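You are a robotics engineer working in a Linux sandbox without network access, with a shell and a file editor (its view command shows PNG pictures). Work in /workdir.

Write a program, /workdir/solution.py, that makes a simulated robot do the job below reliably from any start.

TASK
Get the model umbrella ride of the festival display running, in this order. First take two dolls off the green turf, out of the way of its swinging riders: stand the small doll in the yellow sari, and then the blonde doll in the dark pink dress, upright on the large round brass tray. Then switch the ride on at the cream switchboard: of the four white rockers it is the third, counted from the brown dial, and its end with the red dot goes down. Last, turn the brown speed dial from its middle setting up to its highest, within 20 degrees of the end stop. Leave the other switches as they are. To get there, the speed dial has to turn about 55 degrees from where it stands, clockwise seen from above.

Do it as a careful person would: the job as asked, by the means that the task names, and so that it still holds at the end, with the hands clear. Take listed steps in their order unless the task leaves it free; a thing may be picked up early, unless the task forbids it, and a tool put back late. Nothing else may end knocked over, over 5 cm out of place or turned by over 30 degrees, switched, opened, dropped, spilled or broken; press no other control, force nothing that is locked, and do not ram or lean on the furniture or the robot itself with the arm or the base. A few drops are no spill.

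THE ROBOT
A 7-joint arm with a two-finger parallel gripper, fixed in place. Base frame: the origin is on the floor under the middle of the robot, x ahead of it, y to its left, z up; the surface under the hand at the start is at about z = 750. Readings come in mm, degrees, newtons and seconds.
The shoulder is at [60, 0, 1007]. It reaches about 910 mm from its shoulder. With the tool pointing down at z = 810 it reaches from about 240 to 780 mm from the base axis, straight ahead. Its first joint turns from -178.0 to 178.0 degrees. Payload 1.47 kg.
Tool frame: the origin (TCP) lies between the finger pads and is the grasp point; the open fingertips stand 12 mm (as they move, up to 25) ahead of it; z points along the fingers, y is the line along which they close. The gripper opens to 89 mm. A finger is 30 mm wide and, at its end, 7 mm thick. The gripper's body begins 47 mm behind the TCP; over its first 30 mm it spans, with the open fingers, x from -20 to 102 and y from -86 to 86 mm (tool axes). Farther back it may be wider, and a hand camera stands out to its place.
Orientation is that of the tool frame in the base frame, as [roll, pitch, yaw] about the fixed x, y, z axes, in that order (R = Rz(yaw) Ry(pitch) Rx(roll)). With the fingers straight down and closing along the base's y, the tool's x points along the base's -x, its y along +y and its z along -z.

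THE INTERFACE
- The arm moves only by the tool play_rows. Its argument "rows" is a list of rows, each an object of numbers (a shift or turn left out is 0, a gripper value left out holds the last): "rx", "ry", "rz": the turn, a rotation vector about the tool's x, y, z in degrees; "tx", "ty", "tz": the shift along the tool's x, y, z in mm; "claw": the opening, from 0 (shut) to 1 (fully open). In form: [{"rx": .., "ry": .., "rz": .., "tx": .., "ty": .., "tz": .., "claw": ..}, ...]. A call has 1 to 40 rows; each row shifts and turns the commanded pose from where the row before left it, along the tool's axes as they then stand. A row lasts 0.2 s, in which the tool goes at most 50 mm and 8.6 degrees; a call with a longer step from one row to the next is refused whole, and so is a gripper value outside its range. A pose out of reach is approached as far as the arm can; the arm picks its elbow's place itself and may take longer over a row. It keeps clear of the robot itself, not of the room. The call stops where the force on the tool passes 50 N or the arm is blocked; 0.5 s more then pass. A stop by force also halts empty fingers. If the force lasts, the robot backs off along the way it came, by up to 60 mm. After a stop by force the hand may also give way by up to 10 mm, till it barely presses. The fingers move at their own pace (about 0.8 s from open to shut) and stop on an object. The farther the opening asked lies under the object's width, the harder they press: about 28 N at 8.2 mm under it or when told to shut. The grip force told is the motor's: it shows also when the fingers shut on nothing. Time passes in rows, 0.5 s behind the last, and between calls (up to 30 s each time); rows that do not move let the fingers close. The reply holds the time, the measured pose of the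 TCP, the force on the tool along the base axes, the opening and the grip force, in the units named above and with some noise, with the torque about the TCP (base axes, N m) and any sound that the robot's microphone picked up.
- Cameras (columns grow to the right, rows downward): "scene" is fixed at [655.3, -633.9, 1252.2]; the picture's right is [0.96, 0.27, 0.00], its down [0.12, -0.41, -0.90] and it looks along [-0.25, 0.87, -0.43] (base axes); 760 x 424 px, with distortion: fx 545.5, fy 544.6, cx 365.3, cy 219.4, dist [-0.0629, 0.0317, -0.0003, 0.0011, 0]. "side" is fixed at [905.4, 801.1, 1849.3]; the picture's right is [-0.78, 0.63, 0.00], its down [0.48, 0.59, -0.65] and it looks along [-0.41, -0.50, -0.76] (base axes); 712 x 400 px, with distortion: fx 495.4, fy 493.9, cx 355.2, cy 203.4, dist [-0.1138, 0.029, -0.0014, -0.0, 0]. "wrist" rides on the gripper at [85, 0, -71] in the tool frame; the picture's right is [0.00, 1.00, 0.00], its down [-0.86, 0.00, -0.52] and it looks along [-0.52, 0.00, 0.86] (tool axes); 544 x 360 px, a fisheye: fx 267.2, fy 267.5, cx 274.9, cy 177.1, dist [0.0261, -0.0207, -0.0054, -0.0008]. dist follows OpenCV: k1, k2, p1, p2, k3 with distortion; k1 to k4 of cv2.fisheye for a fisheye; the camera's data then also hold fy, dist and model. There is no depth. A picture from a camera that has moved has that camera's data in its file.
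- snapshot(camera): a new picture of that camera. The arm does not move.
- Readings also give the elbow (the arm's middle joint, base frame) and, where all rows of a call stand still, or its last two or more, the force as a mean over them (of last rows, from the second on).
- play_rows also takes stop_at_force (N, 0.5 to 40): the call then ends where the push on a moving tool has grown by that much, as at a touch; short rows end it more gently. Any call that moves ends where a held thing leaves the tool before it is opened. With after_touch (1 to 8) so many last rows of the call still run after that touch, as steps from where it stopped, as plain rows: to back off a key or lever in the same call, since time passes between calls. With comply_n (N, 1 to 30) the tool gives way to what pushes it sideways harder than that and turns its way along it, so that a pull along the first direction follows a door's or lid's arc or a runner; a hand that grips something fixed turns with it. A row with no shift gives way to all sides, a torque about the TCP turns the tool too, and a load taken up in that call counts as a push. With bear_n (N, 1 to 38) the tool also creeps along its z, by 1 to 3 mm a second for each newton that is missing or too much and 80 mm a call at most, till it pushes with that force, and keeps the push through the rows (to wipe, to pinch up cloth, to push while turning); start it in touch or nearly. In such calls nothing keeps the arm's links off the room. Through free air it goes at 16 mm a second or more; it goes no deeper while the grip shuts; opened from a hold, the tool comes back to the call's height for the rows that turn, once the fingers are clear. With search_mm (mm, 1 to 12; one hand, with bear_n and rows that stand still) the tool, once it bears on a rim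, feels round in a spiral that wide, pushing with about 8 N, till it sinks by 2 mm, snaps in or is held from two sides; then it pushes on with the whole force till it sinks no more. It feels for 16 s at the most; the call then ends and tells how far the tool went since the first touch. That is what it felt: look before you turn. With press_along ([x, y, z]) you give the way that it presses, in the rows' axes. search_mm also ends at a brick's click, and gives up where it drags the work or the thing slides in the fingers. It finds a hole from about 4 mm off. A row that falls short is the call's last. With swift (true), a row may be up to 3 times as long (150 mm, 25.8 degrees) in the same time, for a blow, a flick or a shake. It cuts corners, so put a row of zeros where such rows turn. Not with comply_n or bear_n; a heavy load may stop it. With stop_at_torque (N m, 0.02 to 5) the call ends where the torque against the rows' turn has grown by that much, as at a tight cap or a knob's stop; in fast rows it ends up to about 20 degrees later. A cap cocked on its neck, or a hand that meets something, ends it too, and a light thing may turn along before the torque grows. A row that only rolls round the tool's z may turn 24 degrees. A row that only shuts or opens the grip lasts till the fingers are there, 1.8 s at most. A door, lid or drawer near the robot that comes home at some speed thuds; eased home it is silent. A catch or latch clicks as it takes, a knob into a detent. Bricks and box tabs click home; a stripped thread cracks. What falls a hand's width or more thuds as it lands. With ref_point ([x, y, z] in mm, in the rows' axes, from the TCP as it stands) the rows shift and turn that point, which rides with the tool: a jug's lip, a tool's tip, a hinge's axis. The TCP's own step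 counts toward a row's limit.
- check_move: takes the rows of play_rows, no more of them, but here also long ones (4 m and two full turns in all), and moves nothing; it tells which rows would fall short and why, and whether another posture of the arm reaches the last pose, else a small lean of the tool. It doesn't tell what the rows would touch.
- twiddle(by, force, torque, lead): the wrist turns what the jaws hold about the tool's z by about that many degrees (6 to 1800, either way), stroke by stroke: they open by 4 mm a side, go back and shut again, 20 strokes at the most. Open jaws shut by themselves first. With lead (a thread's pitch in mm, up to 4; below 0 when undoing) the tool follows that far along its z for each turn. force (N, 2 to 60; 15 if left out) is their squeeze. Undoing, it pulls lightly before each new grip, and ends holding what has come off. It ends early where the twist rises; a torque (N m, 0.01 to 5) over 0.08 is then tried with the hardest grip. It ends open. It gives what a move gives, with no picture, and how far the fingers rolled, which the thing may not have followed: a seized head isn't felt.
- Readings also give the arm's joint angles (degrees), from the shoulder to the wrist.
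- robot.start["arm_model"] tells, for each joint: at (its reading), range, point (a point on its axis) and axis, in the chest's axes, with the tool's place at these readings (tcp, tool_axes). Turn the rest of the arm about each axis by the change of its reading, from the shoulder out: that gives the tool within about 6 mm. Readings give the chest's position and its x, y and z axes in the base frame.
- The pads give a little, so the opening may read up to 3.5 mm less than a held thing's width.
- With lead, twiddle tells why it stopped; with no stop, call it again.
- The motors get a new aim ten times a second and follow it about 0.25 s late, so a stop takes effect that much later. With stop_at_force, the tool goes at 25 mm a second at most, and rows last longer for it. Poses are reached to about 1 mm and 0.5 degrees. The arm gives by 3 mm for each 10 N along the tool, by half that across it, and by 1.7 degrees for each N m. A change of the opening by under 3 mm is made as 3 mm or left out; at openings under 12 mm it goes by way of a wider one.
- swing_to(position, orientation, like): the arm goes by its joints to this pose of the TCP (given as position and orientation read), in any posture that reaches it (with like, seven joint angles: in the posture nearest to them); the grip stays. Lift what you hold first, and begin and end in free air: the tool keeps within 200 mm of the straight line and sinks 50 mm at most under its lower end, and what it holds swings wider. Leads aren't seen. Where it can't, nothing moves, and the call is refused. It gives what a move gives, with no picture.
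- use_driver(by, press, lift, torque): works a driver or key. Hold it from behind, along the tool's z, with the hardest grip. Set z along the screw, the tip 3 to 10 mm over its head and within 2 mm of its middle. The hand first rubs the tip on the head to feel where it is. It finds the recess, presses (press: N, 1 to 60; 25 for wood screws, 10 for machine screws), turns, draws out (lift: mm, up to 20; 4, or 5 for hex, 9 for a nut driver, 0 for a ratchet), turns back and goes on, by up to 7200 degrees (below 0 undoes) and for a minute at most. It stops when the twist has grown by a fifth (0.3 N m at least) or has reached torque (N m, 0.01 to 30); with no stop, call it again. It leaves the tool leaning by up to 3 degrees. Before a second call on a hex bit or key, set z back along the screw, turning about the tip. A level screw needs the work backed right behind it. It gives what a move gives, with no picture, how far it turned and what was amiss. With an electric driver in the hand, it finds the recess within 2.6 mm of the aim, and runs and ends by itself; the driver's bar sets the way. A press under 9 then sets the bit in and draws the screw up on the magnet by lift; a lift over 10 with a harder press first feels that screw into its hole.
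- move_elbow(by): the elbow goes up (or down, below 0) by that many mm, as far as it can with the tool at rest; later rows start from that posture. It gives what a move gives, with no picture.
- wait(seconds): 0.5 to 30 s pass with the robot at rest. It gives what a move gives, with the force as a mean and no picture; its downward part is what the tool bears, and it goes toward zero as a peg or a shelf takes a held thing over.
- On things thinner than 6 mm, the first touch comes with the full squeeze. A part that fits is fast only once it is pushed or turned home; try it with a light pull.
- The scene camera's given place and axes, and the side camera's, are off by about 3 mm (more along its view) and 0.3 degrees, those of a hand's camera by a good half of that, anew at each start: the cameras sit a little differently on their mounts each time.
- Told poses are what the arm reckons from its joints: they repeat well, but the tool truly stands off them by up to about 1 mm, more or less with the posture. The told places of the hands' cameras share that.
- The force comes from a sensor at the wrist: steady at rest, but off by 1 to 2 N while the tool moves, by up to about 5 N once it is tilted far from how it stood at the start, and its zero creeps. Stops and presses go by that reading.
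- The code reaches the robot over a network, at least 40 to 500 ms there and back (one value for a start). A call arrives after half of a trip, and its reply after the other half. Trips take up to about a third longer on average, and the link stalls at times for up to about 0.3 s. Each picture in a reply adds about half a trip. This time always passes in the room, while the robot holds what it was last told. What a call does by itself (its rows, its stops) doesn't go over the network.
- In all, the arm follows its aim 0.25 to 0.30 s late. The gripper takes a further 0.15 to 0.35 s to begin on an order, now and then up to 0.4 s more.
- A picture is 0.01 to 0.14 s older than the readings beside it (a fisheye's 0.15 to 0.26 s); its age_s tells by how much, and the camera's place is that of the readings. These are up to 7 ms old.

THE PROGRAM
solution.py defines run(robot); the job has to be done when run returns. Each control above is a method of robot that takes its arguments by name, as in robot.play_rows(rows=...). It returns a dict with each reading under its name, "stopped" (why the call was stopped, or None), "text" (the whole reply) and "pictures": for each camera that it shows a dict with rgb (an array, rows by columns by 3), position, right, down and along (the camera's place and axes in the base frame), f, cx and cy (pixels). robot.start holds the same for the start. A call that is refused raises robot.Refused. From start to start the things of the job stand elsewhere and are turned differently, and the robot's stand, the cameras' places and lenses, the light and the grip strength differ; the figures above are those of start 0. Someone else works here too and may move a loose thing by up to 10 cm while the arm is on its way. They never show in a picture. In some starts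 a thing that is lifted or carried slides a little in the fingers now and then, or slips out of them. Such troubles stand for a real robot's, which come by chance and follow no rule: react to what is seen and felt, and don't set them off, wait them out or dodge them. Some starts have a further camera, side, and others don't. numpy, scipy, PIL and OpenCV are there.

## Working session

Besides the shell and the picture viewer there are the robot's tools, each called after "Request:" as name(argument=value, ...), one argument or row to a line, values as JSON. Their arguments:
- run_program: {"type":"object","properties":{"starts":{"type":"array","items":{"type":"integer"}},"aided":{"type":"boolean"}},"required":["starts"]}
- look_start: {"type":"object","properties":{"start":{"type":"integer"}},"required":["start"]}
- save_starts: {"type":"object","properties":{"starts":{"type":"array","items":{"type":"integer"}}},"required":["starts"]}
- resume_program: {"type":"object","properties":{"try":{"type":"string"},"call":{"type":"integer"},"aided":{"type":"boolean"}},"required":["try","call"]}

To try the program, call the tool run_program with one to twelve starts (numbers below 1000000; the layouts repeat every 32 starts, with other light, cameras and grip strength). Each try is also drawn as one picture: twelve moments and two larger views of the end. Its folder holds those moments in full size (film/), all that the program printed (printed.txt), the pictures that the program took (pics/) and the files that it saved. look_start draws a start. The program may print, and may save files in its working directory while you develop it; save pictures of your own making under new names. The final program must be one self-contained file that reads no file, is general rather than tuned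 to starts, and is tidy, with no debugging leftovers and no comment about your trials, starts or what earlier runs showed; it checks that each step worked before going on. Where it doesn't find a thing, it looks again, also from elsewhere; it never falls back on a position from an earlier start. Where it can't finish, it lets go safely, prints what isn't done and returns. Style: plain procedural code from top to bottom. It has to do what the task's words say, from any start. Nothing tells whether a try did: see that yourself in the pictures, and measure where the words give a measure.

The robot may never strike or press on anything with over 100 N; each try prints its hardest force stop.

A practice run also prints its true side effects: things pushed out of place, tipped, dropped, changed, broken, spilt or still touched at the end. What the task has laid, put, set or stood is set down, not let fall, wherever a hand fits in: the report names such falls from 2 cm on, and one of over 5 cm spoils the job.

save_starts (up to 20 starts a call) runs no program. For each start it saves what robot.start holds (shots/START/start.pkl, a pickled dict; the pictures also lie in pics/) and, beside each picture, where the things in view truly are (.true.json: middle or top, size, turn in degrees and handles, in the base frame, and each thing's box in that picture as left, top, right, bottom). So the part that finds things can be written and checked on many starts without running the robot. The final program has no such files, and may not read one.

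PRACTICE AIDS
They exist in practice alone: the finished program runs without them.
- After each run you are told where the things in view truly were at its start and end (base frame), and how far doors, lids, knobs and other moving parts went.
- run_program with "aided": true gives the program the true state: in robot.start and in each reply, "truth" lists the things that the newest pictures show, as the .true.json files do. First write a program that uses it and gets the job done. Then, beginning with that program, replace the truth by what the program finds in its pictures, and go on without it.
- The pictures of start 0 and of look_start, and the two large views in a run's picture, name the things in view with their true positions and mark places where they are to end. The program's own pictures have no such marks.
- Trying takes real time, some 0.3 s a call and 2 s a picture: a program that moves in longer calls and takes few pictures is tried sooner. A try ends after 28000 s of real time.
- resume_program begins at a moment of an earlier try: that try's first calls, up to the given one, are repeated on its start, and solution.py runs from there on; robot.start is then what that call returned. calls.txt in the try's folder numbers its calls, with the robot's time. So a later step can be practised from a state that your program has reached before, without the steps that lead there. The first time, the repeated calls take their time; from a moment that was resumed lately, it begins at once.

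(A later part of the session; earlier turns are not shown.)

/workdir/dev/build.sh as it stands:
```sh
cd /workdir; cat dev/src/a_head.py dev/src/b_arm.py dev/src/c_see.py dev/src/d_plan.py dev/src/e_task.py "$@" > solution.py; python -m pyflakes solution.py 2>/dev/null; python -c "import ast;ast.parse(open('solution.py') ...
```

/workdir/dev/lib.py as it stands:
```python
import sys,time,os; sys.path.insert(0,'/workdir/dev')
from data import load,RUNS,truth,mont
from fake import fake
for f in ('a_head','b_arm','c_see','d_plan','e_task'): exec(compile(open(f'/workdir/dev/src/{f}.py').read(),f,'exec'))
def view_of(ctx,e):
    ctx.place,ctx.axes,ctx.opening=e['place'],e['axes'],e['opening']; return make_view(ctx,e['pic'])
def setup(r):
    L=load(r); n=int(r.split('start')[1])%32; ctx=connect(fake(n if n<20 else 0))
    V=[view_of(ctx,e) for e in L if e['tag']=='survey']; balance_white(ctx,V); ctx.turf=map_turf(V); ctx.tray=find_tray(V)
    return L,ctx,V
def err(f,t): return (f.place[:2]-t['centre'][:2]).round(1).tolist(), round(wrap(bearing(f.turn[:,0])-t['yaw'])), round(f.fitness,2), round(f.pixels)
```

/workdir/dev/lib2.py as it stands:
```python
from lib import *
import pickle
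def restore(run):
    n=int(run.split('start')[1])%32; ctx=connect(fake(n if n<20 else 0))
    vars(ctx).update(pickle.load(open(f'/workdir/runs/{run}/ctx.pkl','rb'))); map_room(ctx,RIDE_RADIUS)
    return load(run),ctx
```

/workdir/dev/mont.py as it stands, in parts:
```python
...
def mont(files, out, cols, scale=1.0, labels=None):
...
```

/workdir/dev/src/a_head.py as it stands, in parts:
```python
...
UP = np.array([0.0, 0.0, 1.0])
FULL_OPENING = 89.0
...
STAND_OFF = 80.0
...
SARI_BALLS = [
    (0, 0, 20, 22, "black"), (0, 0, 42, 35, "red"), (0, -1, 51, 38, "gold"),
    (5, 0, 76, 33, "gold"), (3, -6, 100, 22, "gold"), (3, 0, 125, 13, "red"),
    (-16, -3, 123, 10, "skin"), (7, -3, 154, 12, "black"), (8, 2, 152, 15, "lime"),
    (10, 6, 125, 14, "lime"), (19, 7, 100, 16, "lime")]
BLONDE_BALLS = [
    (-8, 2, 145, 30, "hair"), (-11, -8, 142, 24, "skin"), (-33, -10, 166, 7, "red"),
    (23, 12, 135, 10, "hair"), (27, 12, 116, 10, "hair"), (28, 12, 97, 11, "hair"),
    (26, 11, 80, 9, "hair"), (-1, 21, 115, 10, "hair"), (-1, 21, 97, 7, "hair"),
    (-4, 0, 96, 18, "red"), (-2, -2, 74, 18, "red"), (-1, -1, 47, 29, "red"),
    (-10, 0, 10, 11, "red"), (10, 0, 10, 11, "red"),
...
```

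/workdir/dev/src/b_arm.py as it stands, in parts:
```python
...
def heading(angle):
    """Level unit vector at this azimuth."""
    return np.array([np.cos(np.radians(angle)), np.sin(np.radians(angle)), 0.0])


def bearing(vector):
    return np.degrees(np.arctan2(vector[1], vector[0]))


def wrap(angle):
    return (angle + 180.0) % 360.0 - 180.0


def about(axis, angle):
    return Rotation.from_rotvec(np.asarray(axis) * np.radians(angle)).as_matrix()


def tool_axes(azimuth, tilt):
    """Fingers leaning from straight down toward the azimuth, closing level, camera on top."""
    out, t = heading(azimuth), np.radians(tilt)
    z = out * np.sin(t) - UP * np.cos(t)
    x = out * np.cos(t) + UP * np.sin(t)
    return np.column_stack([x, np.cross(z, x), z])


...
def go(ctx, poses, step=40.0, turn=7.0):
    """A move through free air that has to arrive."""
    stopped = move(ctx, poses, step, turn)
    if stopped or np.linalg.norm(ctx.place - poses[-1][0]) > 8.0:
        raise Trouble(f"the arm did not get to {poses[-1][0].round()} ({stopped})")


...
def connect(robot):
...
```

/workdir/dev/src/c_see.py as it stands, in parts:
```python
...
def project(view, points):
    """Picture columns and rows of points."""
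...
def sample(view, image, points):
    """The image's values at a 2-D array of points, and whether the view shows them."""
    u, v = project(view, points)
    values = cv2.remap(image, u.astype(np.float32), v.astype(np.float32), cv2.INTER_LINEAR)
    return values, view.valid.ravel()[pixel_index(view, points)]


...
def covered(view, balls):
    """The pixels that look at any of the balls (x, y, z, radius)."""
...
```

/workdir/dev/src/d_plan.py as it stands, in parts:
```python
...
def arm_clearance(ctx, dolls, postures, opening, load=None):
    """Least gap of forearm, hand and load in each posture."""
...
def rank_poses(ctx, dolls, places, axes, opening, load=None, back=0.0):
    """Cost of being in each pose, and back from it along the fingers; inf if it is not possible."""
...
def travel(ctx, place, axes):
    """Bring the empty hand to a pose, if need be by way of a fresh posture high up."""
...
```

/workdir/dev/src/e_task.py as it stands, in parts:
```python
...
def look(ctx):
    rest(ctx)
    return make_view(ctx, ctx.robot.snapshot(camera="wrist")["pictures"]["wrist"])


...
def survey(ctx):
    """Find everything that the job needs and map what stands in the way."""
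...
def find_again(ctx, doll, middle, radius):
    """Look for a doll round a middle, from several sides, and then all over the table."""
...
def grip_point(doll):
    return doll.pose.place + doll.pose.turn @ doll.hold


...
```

View /workdir/dev/t.png

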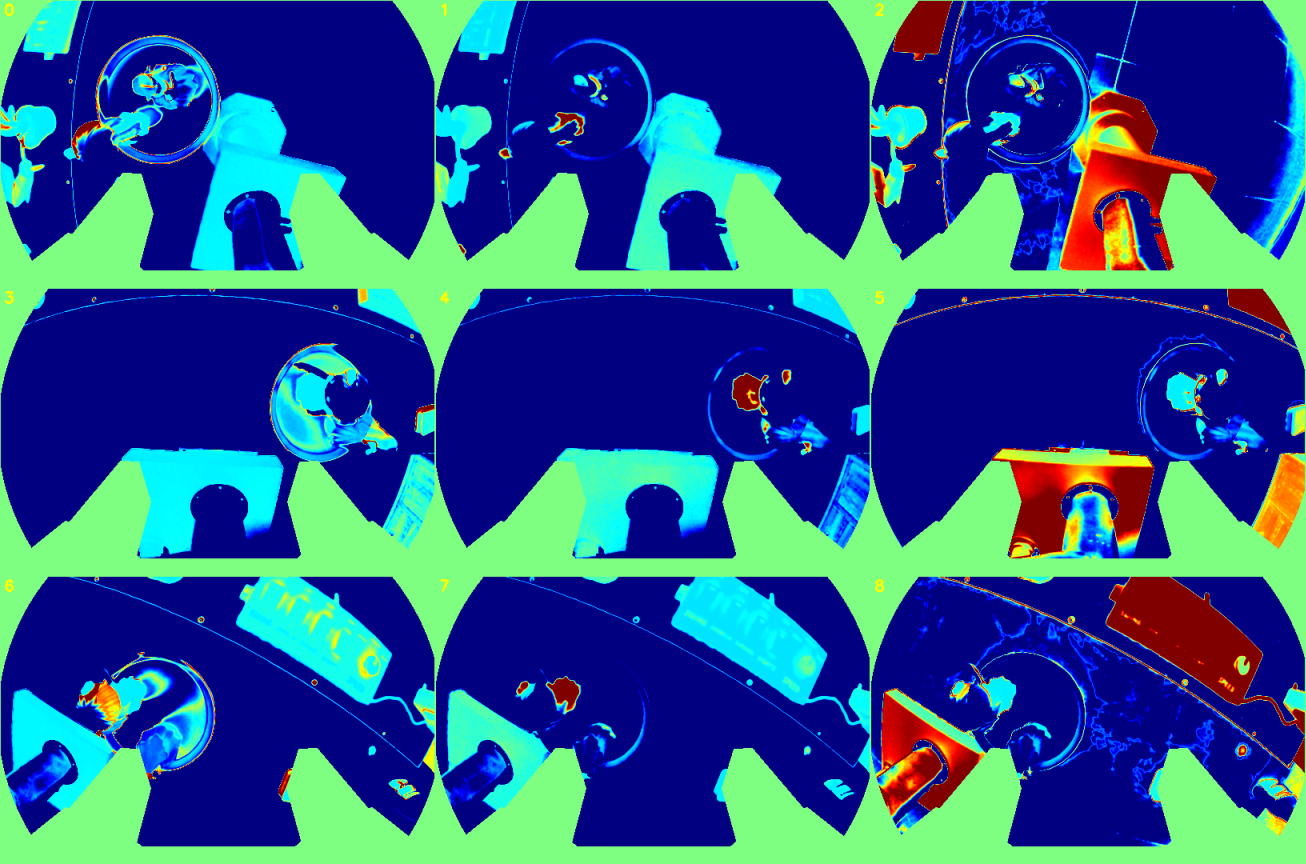

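```bash
cd /workdir/dev; grep -h -B1 "find_tray" ../runs/014_start0/log.txt ../runs/015_start4/log.txt | cut -c1-160; grep -h "view" ../runs/014_start0/log.txt ../runs/015_start4/log.txt | cut -c1-60 | head -20
cat > t8.py <<'E'
from lib2 import *
np.set_printoptions(precision=1,suppress=True,linewidth=200)
HEAD_RADIUS=30.0
def head_outline(view,centres):
    way=centres-view.eye; far=np.linalg.norm(way,axis=1,keepdims=True); way=way/far
    side=np.cross(way,view.frame[:,0]); side/=np.linalg.norm(side,axis=1,keepdims=True)
    a=np.radians(np.arange(0,360,5.))[:,None,None]
    rim=np.cos(a)*side+np.sin(a)*np.cross(way,side)
    wide=HEAD_RADIUS*far/np.sqrt(far**2-HEAD_RADIUS**2)
    return centres+rim*(wide-0.8),centres+rim*(wide+0.8)
def find_head(ctx,view,guess):
    rgb=cv2.GaussianBlur(view.lens['rgb'].astype(np.float32),(0,0),0.8)
    for span,step in ((20,1.5),(2.,0.5)):
        s=np.arange(-span,span+.1,step); shifts=np.stack(np.meshgrid(s,[-1,0,1],s),-1).reshape(-1,3)
        C=guess+shifts@ctx.axes.T
        i,o=head_outline(view,C)
        e=np.linalg.norm(sample(view,rgb,i)[0]-sample(view,rgb,o)[0],axis=-1)
        sc=(e/(e+25)).mean(0); guess=C[sc.argmax()]
    return guess,sc.max()
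def find_crown(view,centre):
    grey=cv2.GaussianBlur(view.lens['rgb'].astype(np.float32).mean(-1),(0,0),1.0)
    gy,gx=np.gradient(grey); g=gx+1j*gy
    inside=covered(view,[(*centre,HEAD_RADIUS-2)])
    o=g*g/(np.abs(g)**2+0.5)*inside
    s=np.arange(-30,31); r=s+1j*s[:,None]; k=-(r*r/(np.abs(r)**2+1e-6))*(np.abs(r)>3)*(np.abs(r)<30)/(np.abs(r)+5); k/=np.abs(k).sum()
    sc=(cv2.filter2D(o.real,-1,k.real)+cv2.filter2D(o.imag,-1,k.imag))*inside
    p=np.unravel_index(sc.argmax(),sc.shape); ray=view.rays[p]; way=centre-view.eye
    t=ray@way-np.sqrt((ray@way)**2-way@way+HEAD_RADIUS**2)
    return (view.eye+t*ray-centre)/HEAD_RADIUS,sc.max(),p
if __name__=='__main__':
  I=[];T=[]
  for r,i in (('014_start0',15),('015_start1',19),('015_start2',15),('015_start4',15),('015_start7',15)):
    L,ctx=restore(r); v=view_of(ctx,L[i]); c,q=find_head(ctx,v,ctx.place); d,s,p=find_crown(v,c)
    t=[t for t in L[i]['truth'] if t['name']=='blonde doll'][0]
    out=np.cross(ctx.axes[:,1],UP); out*=np.sign(out@ctx.axes[:,2])
    print(r,'tilt',np.degrees(np.arccos(-ctx.axes[2,2])).round(),'c tool',(c-ctx.place)@ctx.axes,'c world',c-ctx.place,round(q,2),'lean fwd/side',np.degrees([d@out,d@ctx.axes[:,1]]),round(s,2),'true',t['tilt'],'rel yaw',wrap(t['yaw']-bearing(out)).round(),'centre-head',((np.array(t['centre'])-c)@about(UP,t['yaw'])))
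    im=v.lens['rgb'][...,::-1].copy()
    for u,w in zip(*project(v,head_outline(v,c[None])[1][:,0])): cv2.circle(im,(int(u),int(w)),0,(255,0,0),-1)
    cv2.circle(im,(int(p[1]),int(p[0])),2,(0,0,255),-1); I.append(im[160:,150:400]);T.append(r)
  mont(I,'t.png',3,2,T)
E
python t8.py
```

```text
  28.4   find_tray -> [329.0, 373.0, 754.0]
--
  75.6 carry -> True tcp[303.0, 408.0, 922.0] w33.6 g11.5 Fz-2.2 [ye 304,410,789 y-88 t1]
  76.8 find_tray -> [329.0, 373.0, 754.0]
--
 149.6 carry -> True tcp[377.0, 340.0, 936.0] w58.4 g27.3 Fz-1.5 [bl 371,345,790 y146 t1]
 150.7 find_tray -> [329.0, 370.0, 754.0]
--
  25.6   find_tray -> [356.0, -143.0, 754.0]
--
  78.3 carry -> True tcp[355.0, -188.0, 923.0] w34.8 g13.4 Fz-0.8 [ye 351,-187,789 y-35 t3]
  79.4 find_tray -> [356.0, -143.0, 754.0]
--
 137.6 carry -> True tcp[368.0, -90.0, 936.0] w58.4 g27.6 Fz-0.8 [bl 361,-95,790 y-140 t1]
 138.7 find_tray -> [356.0, -143.0, 754.0]
  96.1   look_at -> view11
 103.5   look_at -> view12
 167.3   look_at -> view16
 171.5   look_at -> view17
 178.6   look_at -> view18
 200.5   look_at -> view19
 209.9   look_at -> view22
 232.2   look_at -> view23
  95.2   look_at -> view11
  99.5   look_at -> view12
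 155.1   look_at -> view16
 159.4   look_at -> view17
 166.2   look_at -> view18
 188.4   look_at -> view19
 196.1   look_at -> view22
 217.1   look_at -> view23
014_start0 tilt 20.0 c tool [-1.5  1.   4. ] c world [ 0.  -1.  -4.3] 0.67 lean fwd/side [ 6.7 -4.7] 0.24 true 1 rel yaw 141.0 centre-head [  8.   -2.2 -54.4]
015_start1 tilt 70.0 c tool [-2.5 -1.  -3. ] c world [-1.  -3.7 -1.3] 0.69 lean fwd/side [-2.   0.6] 0.43 true 2 rel yaw 113.0 centre-head [  7.1  -1.9 -58.9]
015_start2 tilt 40.0 c tool [-2.5 -2.   4.5] c world [ 0.3 -2.2 -5.1] 0.63 lean fwd/side [-5.4 -1.6] 0.32 true 1 rel yaw -28.0 centre-head [  8.1  -2.3 -53.8]
015_start4 tilt 40.0 c tool [-3.5  1.   2.5] c world [-0.8  1.2 -4.2] 0.67 lean fwd/side [-3.4 -2.3] 0.34 true 1 rel yaw -42.0 centre-head [  8.8   1.1 -54.4]
015_start7 tilt 40.0 c tool [-12.5  -0.    6.5] c world [  0.5  -5.3 -13.1] 0.57 lean fwd/side [2.8 0.9] 0.34 true 7 rel yaw -25.0 centre-head [  1.4  -2.  -52.5]
```

View /workdir/dev/t.png

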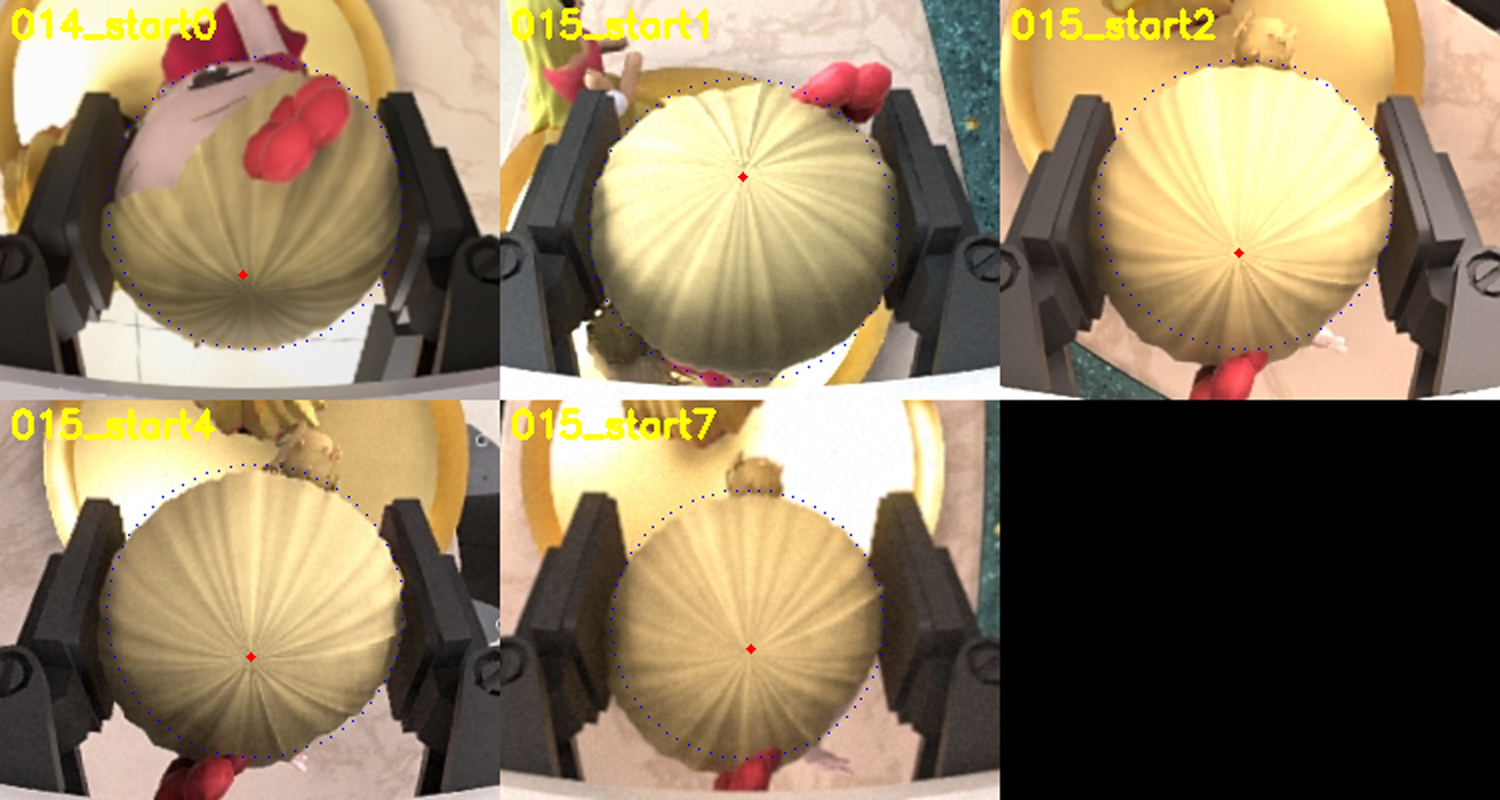

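```bash
cd /workdir; cat > dev/e8.py <<'E'


def run(robot):
    ctx = connect(robot)
    sari = SimpleNamespace(name="the doll in the yellow sari", balls=SARI_BALLS, pose=None, soft=True,
                           hold=np.array([3.0, 1.0, 132.0]), widths=(14.0, 60.0), awkward=np.zeros(3))
    blonde = SimpleNamespace(name="the blonde doll", balls=BLONDE_BALLS, pose=None, soft=False,
                             hold=np.array([-8.0, 2.0, 145.0]), widths=(50.0, 78.0),
                             awkward=1.8 * heading(20.0))
    ctx.dolls, ctx.held = [sari, blonde], None
    survey(ctx)
    find_again(ctx, blonde, blonde.pose.place, 60.0)
    point = grip_point(blonde)
    rng = np.random.default_rng(1)
    for turn, tilt in [(-60,30),(-60,60),(-30,70),(-30,45),(-20,22),(0,35),(0,60),(25,70),(30,50),(30,25),(60,35),(60,60)]:
        axes = tool_axes(bearing(point - ctx.shoulder) + turn, tilt)
        if rank_poses(ctx, [sari], point[None], axes[None], FULL_OPENING, back=STAND_OFF)[0] > 14: continue
        try:
            p = point + UP * rng.uniform(0, 12)
            travel(ctx, p - STAND_OFF * axes[:, 2], axes)
            go(ctx, [(p, axes)], step=15.0)
            look(ctx)
            go(ctx, [(p - STAND_OFF * axes[:, 2], axes)], step=25.0)
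        except Trouble as t: print(t)
E
sh dev/build.sh dev/e8.py dev/spy.py
```

```text
(no output)
```

Request:
run_program(
  starts=[6,2,9,7],
  aided=true,
)

```text
start 6: the program ran to its end; ended at 73 s after 56 calls; force stops 0; side effects: none; picture: runs/016_start6/film.png
truly, at the start (base frame, mm): yellow sari doll middle [609.0, 333.0, 841.0], turned 124.0 degrees; large brass tray middle [298.0, 103.0, 760.0], turned 177.0 degrees; blonde doll middle [779.0, 6.0, 842.0], turned 38.0 degrees; umbrella switch middle [574.0, -232.0, 802.0], turned to -0.0 degrees (shut 0.0, open 24.0); speed dial middle [575.0, -393.0, 813.0], turned to 60.0 degrees (shut 0.0, open 120.0); sponge middle [300.0, -440.0, 766.0]; carousel switch middle [574.0, -279.0, 802.0], turned to -0.0 degrees (shut 0.0, open 24.0); lights switch middle [575.0, -326.0, 802.0], turned to 24.0 degrees (shut 0.0, open 24.0); swing switch middle [574.0, -185.0, 802.0], turned to -0.0 degrees (shut 0.0, open 24.0)
truly, at the end (base frame, mm): yellow sari doll middle [609.0, 333.0, 841.0], turned 124.0 degrees; large brass tray middle [298.0, 103.0, 760.0], turned 177.0 degrees; blonde doll middle [779.0, 6.0, 842.0], turned 38.0 degrees; umbrella switch middle [574.0, -232.0, 802.0], turned to -0.0 degrees (shut 0.0, open 24.0); speed dial middle [575.0, -393.0, 813.0], turned to 60.0 degrees (shut 0.0, open 120.0); canopy tassel middle [767.0, 167.0, 1005.0], turned to 0.0 degrees (shut -60.0, open 60.0); canopy tassel middle [818.0, 150.0, 1008.0], turned to 0.0 degrees (shut -60.0, open 60.0); blonde doll's right arm middle [764.0, -28.0, 851.0], turned to 62.0 degrees (shut 0.0, open 130.0); blonde doll's left arm middle [798.0, 17.0, 841.0], turned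 to 6.0 degrees (shut 0.0, open 130.0); canopy tassel middle [866.0, 176.0, 1008.0], turned to 0.0 degrees (shut -60.0, open 60.0); umbrella ride canopy middle [812.0, 219.0, 1041.0], turned to -0.0 degrees (shut 0.0, open 360.0); rose-frocked doll rider middle [756.0, 178.0, 868.0], turned to -0.0 degrees (shut -70.0, open 70.0); floral-frocked doll rider middle [833.0, 153.0, 868.0], turned to -0.0 degrees (shut -70.0, open 70.0); blue-frocked doll rider middle [756.0, 259.0, 868.0], turned to -0.0 degrees (shut -70.0, open 70.0); grey-frocked doll rider middle [881.0, 219.0, 868.0], turned to -0.0 degrees (shut -70.0, open 70.0); small potted plant middle [535.0, -14.0, 825.0], turned -90.0 degrees
truly, parts that move: umbrella switch turns from 0 (shut) to 24 (open) degrees: -0 at the start, -0 to -0 on the way, -0 at the end; speed dial turns from 0 (shut) to 120 (open) degrees: 60 at the start, 60 to 60 on the way, 60 at the end; carousel switch turns from 0 (shut) to 24 (open) degrees: -0 at the start, -0 to -0 on the way, -0 at the end; lights switch turns from 0 (shut) to 24 (open) degrees: 24 at the start, 24 to 24 on the way, 24 at the end; swing switch turns from 0 (shut) to 24 (open) degrees: -0 at the start, -0 to -0 on the way, -0 at the end; canopy tassel turns from -60 (shut) to 60 (open) degrees: 0 at the start, 0 to 0 on the way, 0 at the end; blonde doll's right arm turns from 0 (shut) to 130 (open) degrees: 62 at the start, 62 to 62 on the way, 62 at the end; canopy tassel turns from -60 (shut) to 60 (open) degrees: 0 at the start, 0 to 0 on the way, 0 at the end
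the arm did not get to [ 723.   32. 1180.] (None)
the arm did not get to [ 728.    3. 1180.] (None)
the arm did not get to [ 727.    4. 1180.] (None)
the arm did not get to [ 727.    4. 1180.] (None)
the arm did not get to [ 727.    4. 1180.] (None)

start 2: the program ran to its end; ended at 86 s after 63 calls; force stops 0; side effects: none; picture: runs/016_start2/film.png
truly, at the start (base frame, mm): yellow sari doll middle [622.0, 311.0, 841.0], turned -40.0 degrees; large brass tray middle [302.0, -194.0, 760.0], turned -93.0 degrees; blonde doll middle [883.0, -120.0, 842.0], turned -26.0 degrees; umbrella switch middle [574.0, -332.0, 802.0], turned to -0.0 degrees (shut 0.0, open 24.0); speed dial middle [575.0, -493.0, 813.0], turned to 60.0 degrees (shut 0.0, open 120.0); swing switch middle [574.0, -285.0, 802.0], turned to -0.0 degrees (shut 0.0, open 24.0); carousel switch middle [574.0, -379.0, 802.0], turned to -0.0 degrees (shut 0.0, open 24.0); lights switch middle [576.0, -426.0, 802.0], turned to 24.0 degrees (shut 0.0, open 24.0); small potted plant middle [573.0, -51.0, 825.0], turned -90.0 degrees
truly, at the end (base frame, mm): yellow sari doll middle [622.0, 311.0, 841.0], turned -40.0 degrees; large brass tray middle [302.0, -194.0, 760.0], turned -93.0 degrees; blonde doll middle [883.0, -120.0, 842.0], turned -26.0 degrees; umbrella switch middle [574.0, -332.0, 802.0], turned to -0.0 degrees (shut 0.0, open 24.0); speed dial middle [575.0, -493.0, 813.0], turned to 60.0 degrees (shut 0.0, open 120.0); blonde doll's right arm middle [846.0, -122.0, 851.0], turned to 62.0 degrees (shut 0.0, open 130.0); blonde doll's left arm middle [902.0, -133.0, 841.0], turned to 6.0 degrees (shut 0.0, open 130.0); floral-frocked doll rider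 middle [833.0, 53.0, 868.0], turned to -0.0 degrees (shut -70.0, open 70.0); canopy tassel middle [866.0, 76.0, 1008.0], turned to 0.0 degrees (shut -60.0, open 60.0); rose-frocked doll rider middle [756.0, 78.0, 868.0], turned to -0.0 degrees (shut -70.0, open 70.0); umbrella ride canopy middle [812.0, 119.0, 1041.0], turned to -0.0 degrees (shut 0.0, open 360.0); grey-frocked doll rider middle [881.0, 119.0, 868.0], turned to -0.0 degrees (shut -70.0, open 70.0); small potted plant middle [573.0, -51.0, 825.0], turned -90.0 degrees; blue-frocked doll rider middle [756.0, 160.0, 868.0], turned to -0.0 degrees (shut -70.0, open 70.0); swing switch middle [574.0, -285.0, 802.0], turned to -0.0 degrees (shut 0.0, open 24.0); black-hatted doll rider middle [833.0, 184.0, 884.0], turned to 0.0 degrees (shut -70.0, open 70.0)
truly, parts that move: umbrella switch turns from 0 (shut) to 24 (open) degrees: -0 at the start, -0 to -0 on the way, -0 at the end; speed dial turns from 0 (shut) to 120 (open) degrees: 60 at the start, 60 to 60 on the way, 60 at the end; swing switch turns from 0 (shut) to 24 (open) degrees: -0 at the start, -0 to -0 on the way, -0 at the end; carousel switch turns from 0 (shut) to 24 (open) degrees: -0 at the start, -0 to -0 on the way, -0 at the end; lights switch turns from 0 (shut) to 24 (open) degrees: 24 at the start, 24 to 24 on the way, 24 at the end; canopy tassel turns from -60 (shut) to 60 (open) degrees: 0 at the start, 0 to 0 on the way, 0 at the end; umbrella ride canopy turns from 0 (shut) to 360 (open) degrees: -0 at the start, -0 to -0 on the way, -0 at the end; rose-frocked doll rider turns from -70 (shut) to 70 (open) degrees: -0 at the start, -0 to -0 on the way, -0 at the end

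start 9: the program ran to its end; ended at 89 s after 63 calls; force stops 0; side effects: none; picture: runs/016_start9/film.png
truly, at the start (base frame, mm): yellow sari doll middle [781.0, 266.0, 841.0], turned 158.0 degrees; large brass tray middle [330.0, -168.0, 760.0], turned 87.0 degrees; blonde doll middle [801.0, -354.0, 842.0], turned -169.0 degrees; umbrella switch middle [574.0, -332.0, 802.0], turned to -0.0 degrees (shut 0.0, open 24.0); speed dial middle [575.0, -493.0, 813.0], turned to 60.0 degrees (shut 0.0, open 120.0)
truly, at the end (base frame, mm): yellow sari doll middle [781.0, 266.0, 841.0], turned 158.0 degrees; large brass tray middle [330.0, -168.0, 760.0], turned 87.0 degrees; blonde doll middle [801.0, -354.0, 842.0], turned -169.0 degrees; umbrella switch middle [574.0, -332.0, 802.0], turned to -0.0 degrees (shut 0.0, open 24.0); speed dial middle [575.0, -493.0, 813.0], turned to 60.0 degrees (shut 0.0, open 120.0); blonde doll's left arm middle [779.0, -355.0, 841.0], turned to 6.0 degrees (shut 0.0, open 130.0); blonde doll's right arm middle [830.0, -331.0, 851.0], turned to 62.0 degrees (shut 0.0, open 130.0); carousel switch middle [574.0, -379.0, 802.0], turned to -0.0 degrees (shut 0.0, open 24.0); lights switch middle [575.0, -426.0, 802.0], turned to 24.0 degrees (shut 0.0, open 24.0); swing switch middle [574.0, -285.0, 802.0], turned to -0.0 degrees (shut 0.0, open 24.0); small potted plant middle [573.0, -84.0, 825.0], turned -90.0 degrees; dark-haired doll's left arm middle [1069.0, -394.0, 833.0], turned to 10.0 degrees (shut 0.0, open 130.0); dark-haired doll middle [1088.0, -379.0, 831.0], turned -125.0 degrees; dark-haired doll's right arm middle [1096.0, -357.0, 833.0], turned to 10.0 degrees (shut 0.0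, open 130.0); ride switchboard cord middle [569.0, -674.0, 765.0]; steel tumbler middle [1125.0, -216.0, 852.0], turned -90.0 degrees
truly, parts that move: umbrella switch turns from 0 (shut) to 24 (open) degrees: -0 at the start, -0 to -0 on the way, -0 at the end; speed dial turns from 0 (shut) to 120 (open) degrees: 60 at the start, 60 to 60 on the way, 60 at the end; swing switch turns from 0 (shut) to 24 (open) degrees: -0 at the start, -0 to -0 on the way, -0 at the end; carousel switch turns from 0 (shut) to 24 (open) degrees: -0 at the start, -0 to -0 on the way, -0 at the end; lights switch turns from 0 (shut) to 24 (open) degrees: 24 at the start, 24 to 24 on the way, 24 at the end; canopy tassel turns from -60 (shut) to 60 (open) degrees: 0 at the start, 0 to 0 on the way, 0 at the end; umbrella ride canopy turns from 0 (shut) to 360 (open) degrees: -0 at the start, -0 to -0 on the way, -0 at the end; rose-frocked doll rider turns from -70 (shut) to 70 (open) degrees: -0 at the start, -0 to -0 on the way, -0 at the end

start 7: the program ran to its end; ended at 100 s after 63 calls; force stops 0; side effects: none; picture: runs/016_start7/film.png
truly, at the start (base frame, mm): yellow sari doll middle [629.0, 541.0, 841.0], turned 128.0 degrees; large brass tray middle [338.0, 129.0, 760.0], turned -16.0 degrees; blonde doll middle [865.0, 137.0, 842.0], turned -35.0 degrees; umbrella switch middle [574.0, -32.0, 802.0], turned to -0.0 degrees (shut 0.0, open 24.0); speed dial middle [575.0, -193.0, 813.0], turned to 60.0 degrees (shut 0.0, open 120.0); carousel switch middle [574.0, -79.0, 802.0], turned to -0.0 degrees (shut 0.0, open 24.0); lights switch middle [575.0, -126.0, 802.0], turned to 24.0 degrees (shut 0.0, open 24.0); swing switch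 middle [574.0, 15.0, 802.0], turned to -0.0 degrees (shut 0.0, open 24.0); sponge middle [300.0, -240.0, 766.0]
truly, at the end (base frame, mm): yellow sari doll middle [629.0, 541.0, 841.0], turned 128.0 degrees; large brass tray middle [338.0, 129.0, 760.0], turned -16.0 degrees; blonde doll middle [865.0, 137.0, 842.0], turned -35.0 degrees; umbrella switch middle [574.0, -32.0, 802.0], turned to -0.0 degrees (shut 0.0, open 24.0); speed dial middle [575.0, -193.0, 813.0], turned to 60.0 degrees (shut 0.0, open 120.0); blonde doll's right arm middle [829.0, 141.0, 851.0], turned to 62.0 degrees (shut 0.0, open 130.0); blonde doll's left arm middle [882.0, 122.0, 841.0], turned to 6.0 degrees (shut 0.0, open 130.0); canopy tassel middle [818.0, 350.0, 1008.0], turned to 0.0 degrees (shut -60.0, open 60.0); floral-frocked doll rider middle [833.0, 353.0, 868.0], turned to -0.0 degrees (shut -70.0, open 70.0); canopy tassel middle [866.0, 376.0, 1008.0], turned to 0.0 degrees (shut -60.0, open 60.0); rose-frocked doll rider middle [756.0, 378.0, 868.0], turned to -0.0 degrees (shut -70.0, open 70.0); swing switch middle [574.0, 15.0, 802.0], turned to -0.0 degrees (shut 0.0, open 24.0); umbrella ride canopy middle [812.0, 419.0, 1041.0], turned to -0.0 degrees (shut 0.0, open 360.0); steel tumbler middle [1125.0, 84.0, 852.0], turned -90.0 degrees; grey-frocked doll rider middle [881.0, 419.0, 868.0], turned to -0.0 degrees (shut -70.0, open 70.0); carousel switch middle [574.0, -79.0, 802.0], turned to -0.0 degrees (shut 0.0, open 24.0)
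truly, parts that move: umbrella switch turns from 0 (shut) to 24 (open) degrees: -0 at the start, -0 to -0 on the way, -0 at the end; speed dial turns from 0 (shut) to 120 (open) degrees: 60 at the start, 60 to 60 on the way, 60 at the end; carousel switch turns from 0 (shut) to 24 (open) degrees: -0 at the start, -0 to -0 on the way, -0 at the end; lights switch turns from 0 (shut) to 24 (open) degrees: 24 at the start, 24 to 24 on the way, 24 at the end; swing switch turns from 0 (shut) to 24 (open) degrees: -0 at the start, -0 to -0 on the way, -0 at the end; canopy tassel turns from -60 (shut) to 60 (open) degrees: 0 at the start, 0 to 0 on the way, 0 at the end; umbrella ride canopy turns from 0 (shut) to 360 (open) degrees: -0 at the start, -0 to -0 on the way, -0 at the end; blue-frocked doll rider turns from -70 (shut) to 70 (open) degrees: -0 at the start, -0 to -0 on the way, -0 at the end
```

```bash
cd /workdir/dev; tail -n 32 ../runs/016_start6/calls.txt | cut -c1-100 | awk '{printf "%s:%s ", $1,$4} END {print ""}'; cat > t6.py <<'E'
from lib2 import *
np.set_printoptions(precision=1,suppress=True,linewidth=200)
L,ctx=restore('016_start6')
print(ctx.place,ctx.joints,len(L),[ (e['place'],e['call']) for e in L[8:]]); print(bearing(ctx.axes[:,1])+90,np.degrees(np.arccos(-ctx.axes[2,2])))
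print(arm_clearance(ctx,ctx.dolls,ctx.joints[None],89))
E
python t6.py
```

```text
25:snapshot 26:check_move 27:play_rows 28:wait 29:snapshot 30:check_move 31:play_rows 32:wait 33:snapshot 34:check_move 35:play_rows 36:play_rows 37:wait 38:snapshot 39:play_rows 40:check_move 41:play_rows 42:play_rows 43:wait 44:snapshot 45:play_rows 46:play_rows 47:check_move 48:play_rows 49:play_rows 50:wait 51:snapshot 52:play_rows 53:play_rows 54:play_rows 55:play_rows 56:play_rows 
[ 726.2    3.8 1043.9] [  -7.5   56.6   48.7   24.8  132.7  -70.9 -168.8] 13 [(array([649.5, -39.7, 962.4]), 29), (array([ 805.4, -175.9,  930.1]), 33), (array([771.7,   5.3, 907. ]), 38), (array([772. ,   2. , 912.7]), 44), (array([771.7,   4.1, 912.2]), 51)]
0.5422141984792432 35.30012325062648
[74.4]
```

```bash
cd /workdir/dev; cat > t8.py <<'E'
from lib2 import *
np.set_printoptions(precision=1,suppress=True,linewidth=200)
RAD=np.array([31.,30.,30.])
def head_outline(view,centres,shape,grow):
    way=(view.eye-centres)@np.linalg.inv(shape).T; far=np.linalg.norm(way,axis=1,keepdims=True); way=way/far
    side=np.cross(way,np.linalg.solve(shape,view.frame[:,0])); side/=np.linalg.norm(side,axis=1,keepdims=True)
    a=np.radians(np.arange(0,360,5.))[:,None,None]
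    rim=np.cos(a)*side+np.sin(a)*np.cross(way,side)
    return centres+(way/far+grow*np.sqrt(1-far**-2)*rim)@shape.T
def find_head(ctx,view,guess,shape):
    rgb=cv2.GaussianBlur(view.lens['rgb'].astype(np.float32),(0,0),0.8)
    for span,step in ((21,1.5),(2.,0.4)):
        s=np.arange(-span,span+.1,step); shifts=np.stack(np.meshgrid(s,np.linspace(-2,2,5)*step*.7,s),-1).reshape(-1,3)
        C=guess+shifts@ctx.axes.T
        i,o=(sample(view,rgb,head_outline(view,C,shape,g))[0] for g in (0.97,1.03))
        e=np.linalg.norm(i-o,axis=-1)
        sc=(e/(e+40)).mean(0); guess=C[sc.argmax()]
    return guess,sc.max()
def find_crown(view,centre,shape):
    s=np.radians(np.arange(-70,70.1,0.5)); u,v=np.meshgrid(s,s); a=np.hypot(u,v)+1e-9
    dirs=np.dstack([u*np.sin(a)/a,v*np.sin(a)/a,np.cos(a)]); P=centre+dirs@shape.T
    grey=sample(view,view.lens['rgb'].astype(np.float32).mean(-1),P)[0]
    sight=view.eye-P; facing=(sight*(P-centre)).sum(-1)/np.linalg.norm(sight,axis=-1)/30>0.25
    gy,gx=np.gradient(cv2.GaussianBlur(grey,(0,0),1.2)); g=gx+1j*gy
    o=g*g/(np.abs(g)**2+0.3)*facing
    n=np.arange(-50,51); r=n+1j*n[:,None]; k=-(r*r/(np.abs(r)**2+1e-6))*(np.abs(r)>4)*(np.abs(r)<50)/(np.abs(r)+8); k/=np.abs(k).sum()
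    sc=(cv2.filter2D(o.real,-1,k.real)+cv2.filter2D(o.imag,-1,k.imag))*facing
    p=np.unravel_index(sc.argmax(),sc.shape); d=P[p]-centre
    return d/np.linalg.norm(d),sc.max(),P[p]
D=[]
for r in ('016_start6','016_start2','016_start9','016_start7'):
    L,ctx=restore(r); D+=[(r,ctx,e) for e in L[10:]]
for r,i in (('014_start0',15),('015_start1',19),('015_start2',15),('015_start4',15),('015_start7',15)):
    L,ctx=restore(r); D.append((r,ctx,L[i]))
def test(RAD,show):
  I=[];T=[];Q=[];E=[]
  for r,ctx,e in D:
    v=view_of(ctx,e); t=[t for t in e['truth'] if t['name']=='blonde doll'][0]; R=about(UP,t['yaw']); shape=R*RAD
    c,q=find_head(ctx,v,ctx.place,shape); d,s,p=find_crown(v,c,shape); Q.append(q)
    out=np.cross(ctx.axes[:,1],UP); out*=np.sign(out@ctx.axes[:,2]); E.append([np.degrees(d@out),np.degrees(d@ctx.axes[:,1]),*np.degrees(d@R)[:2]])
    if not show: continue
    print(r,'tilt',np.degrees(np.arccos(-ctx.axes[2,2])).round(),round(q,2),'lean fwd/side/dollxy',np.array(E[-1]),round(s,2),'true',t['tilt'],'rel yaw',wrap(t['yaw']-bearing(out)).round(),'head',((c-np.array(t['centre']))@R+[0,0,86]),'crown',(p-np.array(t['centre']))@R+[0,0,86])
    im=v.lens['rgb'][...,::-1].copy()
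    for u,w in zip(*project(v,head_outline(v,c[None],shape,1)[:,0])): cv2.circle(im,(int(u+.5),int(w+.5)),0,(255,0,0),-1)
    u,w=project(v,p); cv2.circle(im,(int(u+.5),int(w+.5)),2,(0,0,255),-1); I.append(im[160:,170:380]);T.append(r[4:])
  if show: mont(I,'t.png',6,1.25,T)
  E=np.array(E)[:-1]; print(RAD,round(np.mean(Q),3),E.mean(0),E.std(0))
if __name__=='__main__':
  for R in ([30,30,30],[31.5,30,30],[32,29,30],[31,28.5,29],[32,29,32],[32,29,28],[33,29,30]): test(np.array(R,float),False)
  test(np.array([32,29,30.]),True)
E
python t8.py
```

```text
[30. 30. 30.] 0.552 [ 0.1 -0.8 -1.  -1.3] [2.7 2.6 2.8 2.1]
[31.5 30.  30. ] 0.583 [ 0.1 -0.  -0.7 -2.7] [2.6 3.  2.  1.9]
[32. 29. 30.] 0.595 [ 0.   0.1 -0.6 -2.8] [2.7 2.7 1.9 1.5]
[31.  28.5 29. ] 0.597 [-0.1  0.1 -0.5 -3. ] [2.8 3.  1.9 1.8]
[32. 29. 32.] 0.596 [-0.   0.3 -0.4 -2.7] [2.7 2.6 1.9 1.7]
[32. 29. 28.] 0.595 [-0.1  0.1 -0.5 -3.1] [2.9 3.  2.  1.7]
[33. 29. 30.] 0.581 [-0.1  0.8 -1.1 -3.3] [2.8 3.4 2.3 1.5]
016_start6 tilt 70.0 0.54 lean fwd/side/dollxy [ 0.4  0.1 -0.  -0.5] 0.56 true 0 rel yaw 67.0 head [ -7.   -1.  145.1] crown [ -7.   -1.2 175.1]
016_start6 tilt 45.0 0.59 lean fwd/side/dollxy [ 4.4  0.8  1.1 -4.3] 0.41 true 0 rel yaw 68.0 head [ -7.    0.1 141.6] crown [ -6.4  -2.2 171.5]
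016_start6 tilt 35.0 0.61 lean fwd/side/dollxy [ 2.8  2.6  0.5 -3.9] 0.38 true 0 rel yaw 38.0 head [ -7.    1.4 140.8] crown [ -6.7  -0.6 170.7]
016_start2 tilt 70.0 0.57 lean fwd/side/dollxy [-0.6  2.3 -1.1 -1.9] 0.51 true 0 rel yaw 12.0 head [ -8.5   1.4 144.2] crown [ -9.1   0.4 174.2]
016_start2 tilt 45.0 0.62 lean fwd/side/dollxy [ 3.   3.9  2.1 -4.3] 0.42 true 0 rel yaw 12.0 head [ -8.6   1.8 143.6] crown [ -7.5  -0.5 173.5]
016_start2 tilt 35.0 0.61 lean fwd/side/dollxy [-0.9  2.5 -0.  -2.9] 0.41 true 0 rel yaw -18.0 head [ -8.9   0.7 146.3] crown [ -8.9  -0.8 176.3]
016_start2 tilt 70.0 0.63 lean fwd/side/dollxy [-2.3  2.5 -0.  -3.4] 0.55 true 0 rel yaw -43.0 head [ -9.6   0.6 143.4] crown [ -9.6  -1.2 173.3]
016_start2 tilt 50.0 0.6 lean fwd/side/dollxy [-1.4  1.9  0.5 -2.4] 0.51 true 0 rel yaw -48.0 head [ -9.9  -0.1 144.9] crown [ -9.6  -1.3 174.8]
016_start9 tilt 70.0 0.6 lean fwd/side/dollxy [-1.8 -3.1 -2.1 -2.9] 0.53 true 0 rel yaw -114.0 head [ -8.7  -1.3 146.6] crown [ -9.8  -2.8 176.5]
016_start9 tilt 45.0 0.62 lean fwd/side/dollxy [-2.9 -1.8 -0.5 -3.4] 0.4 true 0 rel yaw -114.0 head [ -9.6  -0.  145.4] crown [ -9.8  -1.8 175.3]
016_start9 tilt 35.0 0.62 lean fwd/side/dollxy [-0.2 -6.6 -3.7 -5.3] 0.4 true 0 rel yaw -144.0 head [ -8.2   0.2 145.4] crown [-10.1  -2.6 175.2]
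016_start9 tilt 70.0 0.51 lean fwd/side/dollxy [ 3.7 -5.9 -4.8 -4.8] 0.53 true 0 rel yaw -169.0 head [ -2.7   0.9 149.4] crown [ -5.2  -1.6 179.2]
016_start9 tilt 50.0 0.58 lean fwd/side/dollxy [ 0.7 -3.2 -1.1 -2.9] 0.49 true 0 rel yaw -174.0 head [ -7.1   0.1 144.3] crown [ -7.7  -1.4 174.2]
016_start7 tilt 45.0 0.59 lean fwd/side/dollxy [ 0.4  2.6  1.1 -2.4] 0.33 true 0 rel yaw -15.0 head [ -8.4   1.3 143. ] crown [ -7.8   0.1 173. ]
016_start7 tilt 35.0 0.58 lean fwd/side/dollxy [-2.8  1.4 -1.1 -2.9] 0.4 true 0 rel yaw -45.0 head [ -8.1   1.2 144.8] crown [ -8.7  -0.3 174.7]
016_start7 tilt 60.0 0.59 lean fwd/side/dollxy [-2.8  1.9 -0.5 -3.4] 0.46 true 0 rel yaw -45.0 head [ -8.2   1.8 142.4] crown [ -8.5   0.1 172.3]
016_start7 tilt 70.0 0.58 lean fwd/side/dollxy [-4.2 -0.1 -1.6 -3.9] 0.48 true 0 rel yaw -70.0 head [ -8.4   2.  141.9] crown [ -9.2   0.  171.8]
016_start7 tilt 50.0 0.55 lean fwd/side/dollxy [-2.9  0.2 -0.5 -2.9] 0.42 true 0 rel yaw -75.0 head [ -9.2   1.  142.2] crown [ -9.5  -0.5 172.1]
014_start0 tilt 20.0 0.65 lean fwd/side/dollxy [ 6.6  0.3 -5.3 -3.9] 0.34 true 1 rel yaw 141.0 head [ -7.1   2.  140.9] crown [ -9.9  -0.  170.7]
015_start1 tilt 70.0 0.6 lean fwd/side/dollxy [-0.9 -1.1  1.1  0.5] 0.47 true 2 rel yaw 113.0 head [ -7.6   2.  145. ] crown [ -7.1   2.2 175. ]
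015_start2 tilt 40.0 0.59 lean fwd/side/dollxy [ 1.4 -0.5  1.1  1. ] 0.36 true 1 rel yaw -28.0 head [ -9.9   2.1 145.3] crown [ -9.4   2.6 175.3]
015_start4 tilt 40.0 0.67 lean fwd/side/dollxy [ 0.2  2.2  1.6 -1.4] 0.38 true 1 rel yaw -42.0 head [-11.1  -0.4 142.7] crown [-10.3  -1.2 172.7]
015_start7 tilt 40.0 0.59 lean fwd/side/dollxy [ 7.5  4.1  8.5 -0.5] 0.39 true 7 rel yaw -25.0 head [ -3.4   2.7 142.9] crown [  1.    2.5 172.6]
[32. 29. 30.] 0.595 [ 0.   0.1 -0.6 -2.8] [2.7 2.7 1.9 1.5]
```

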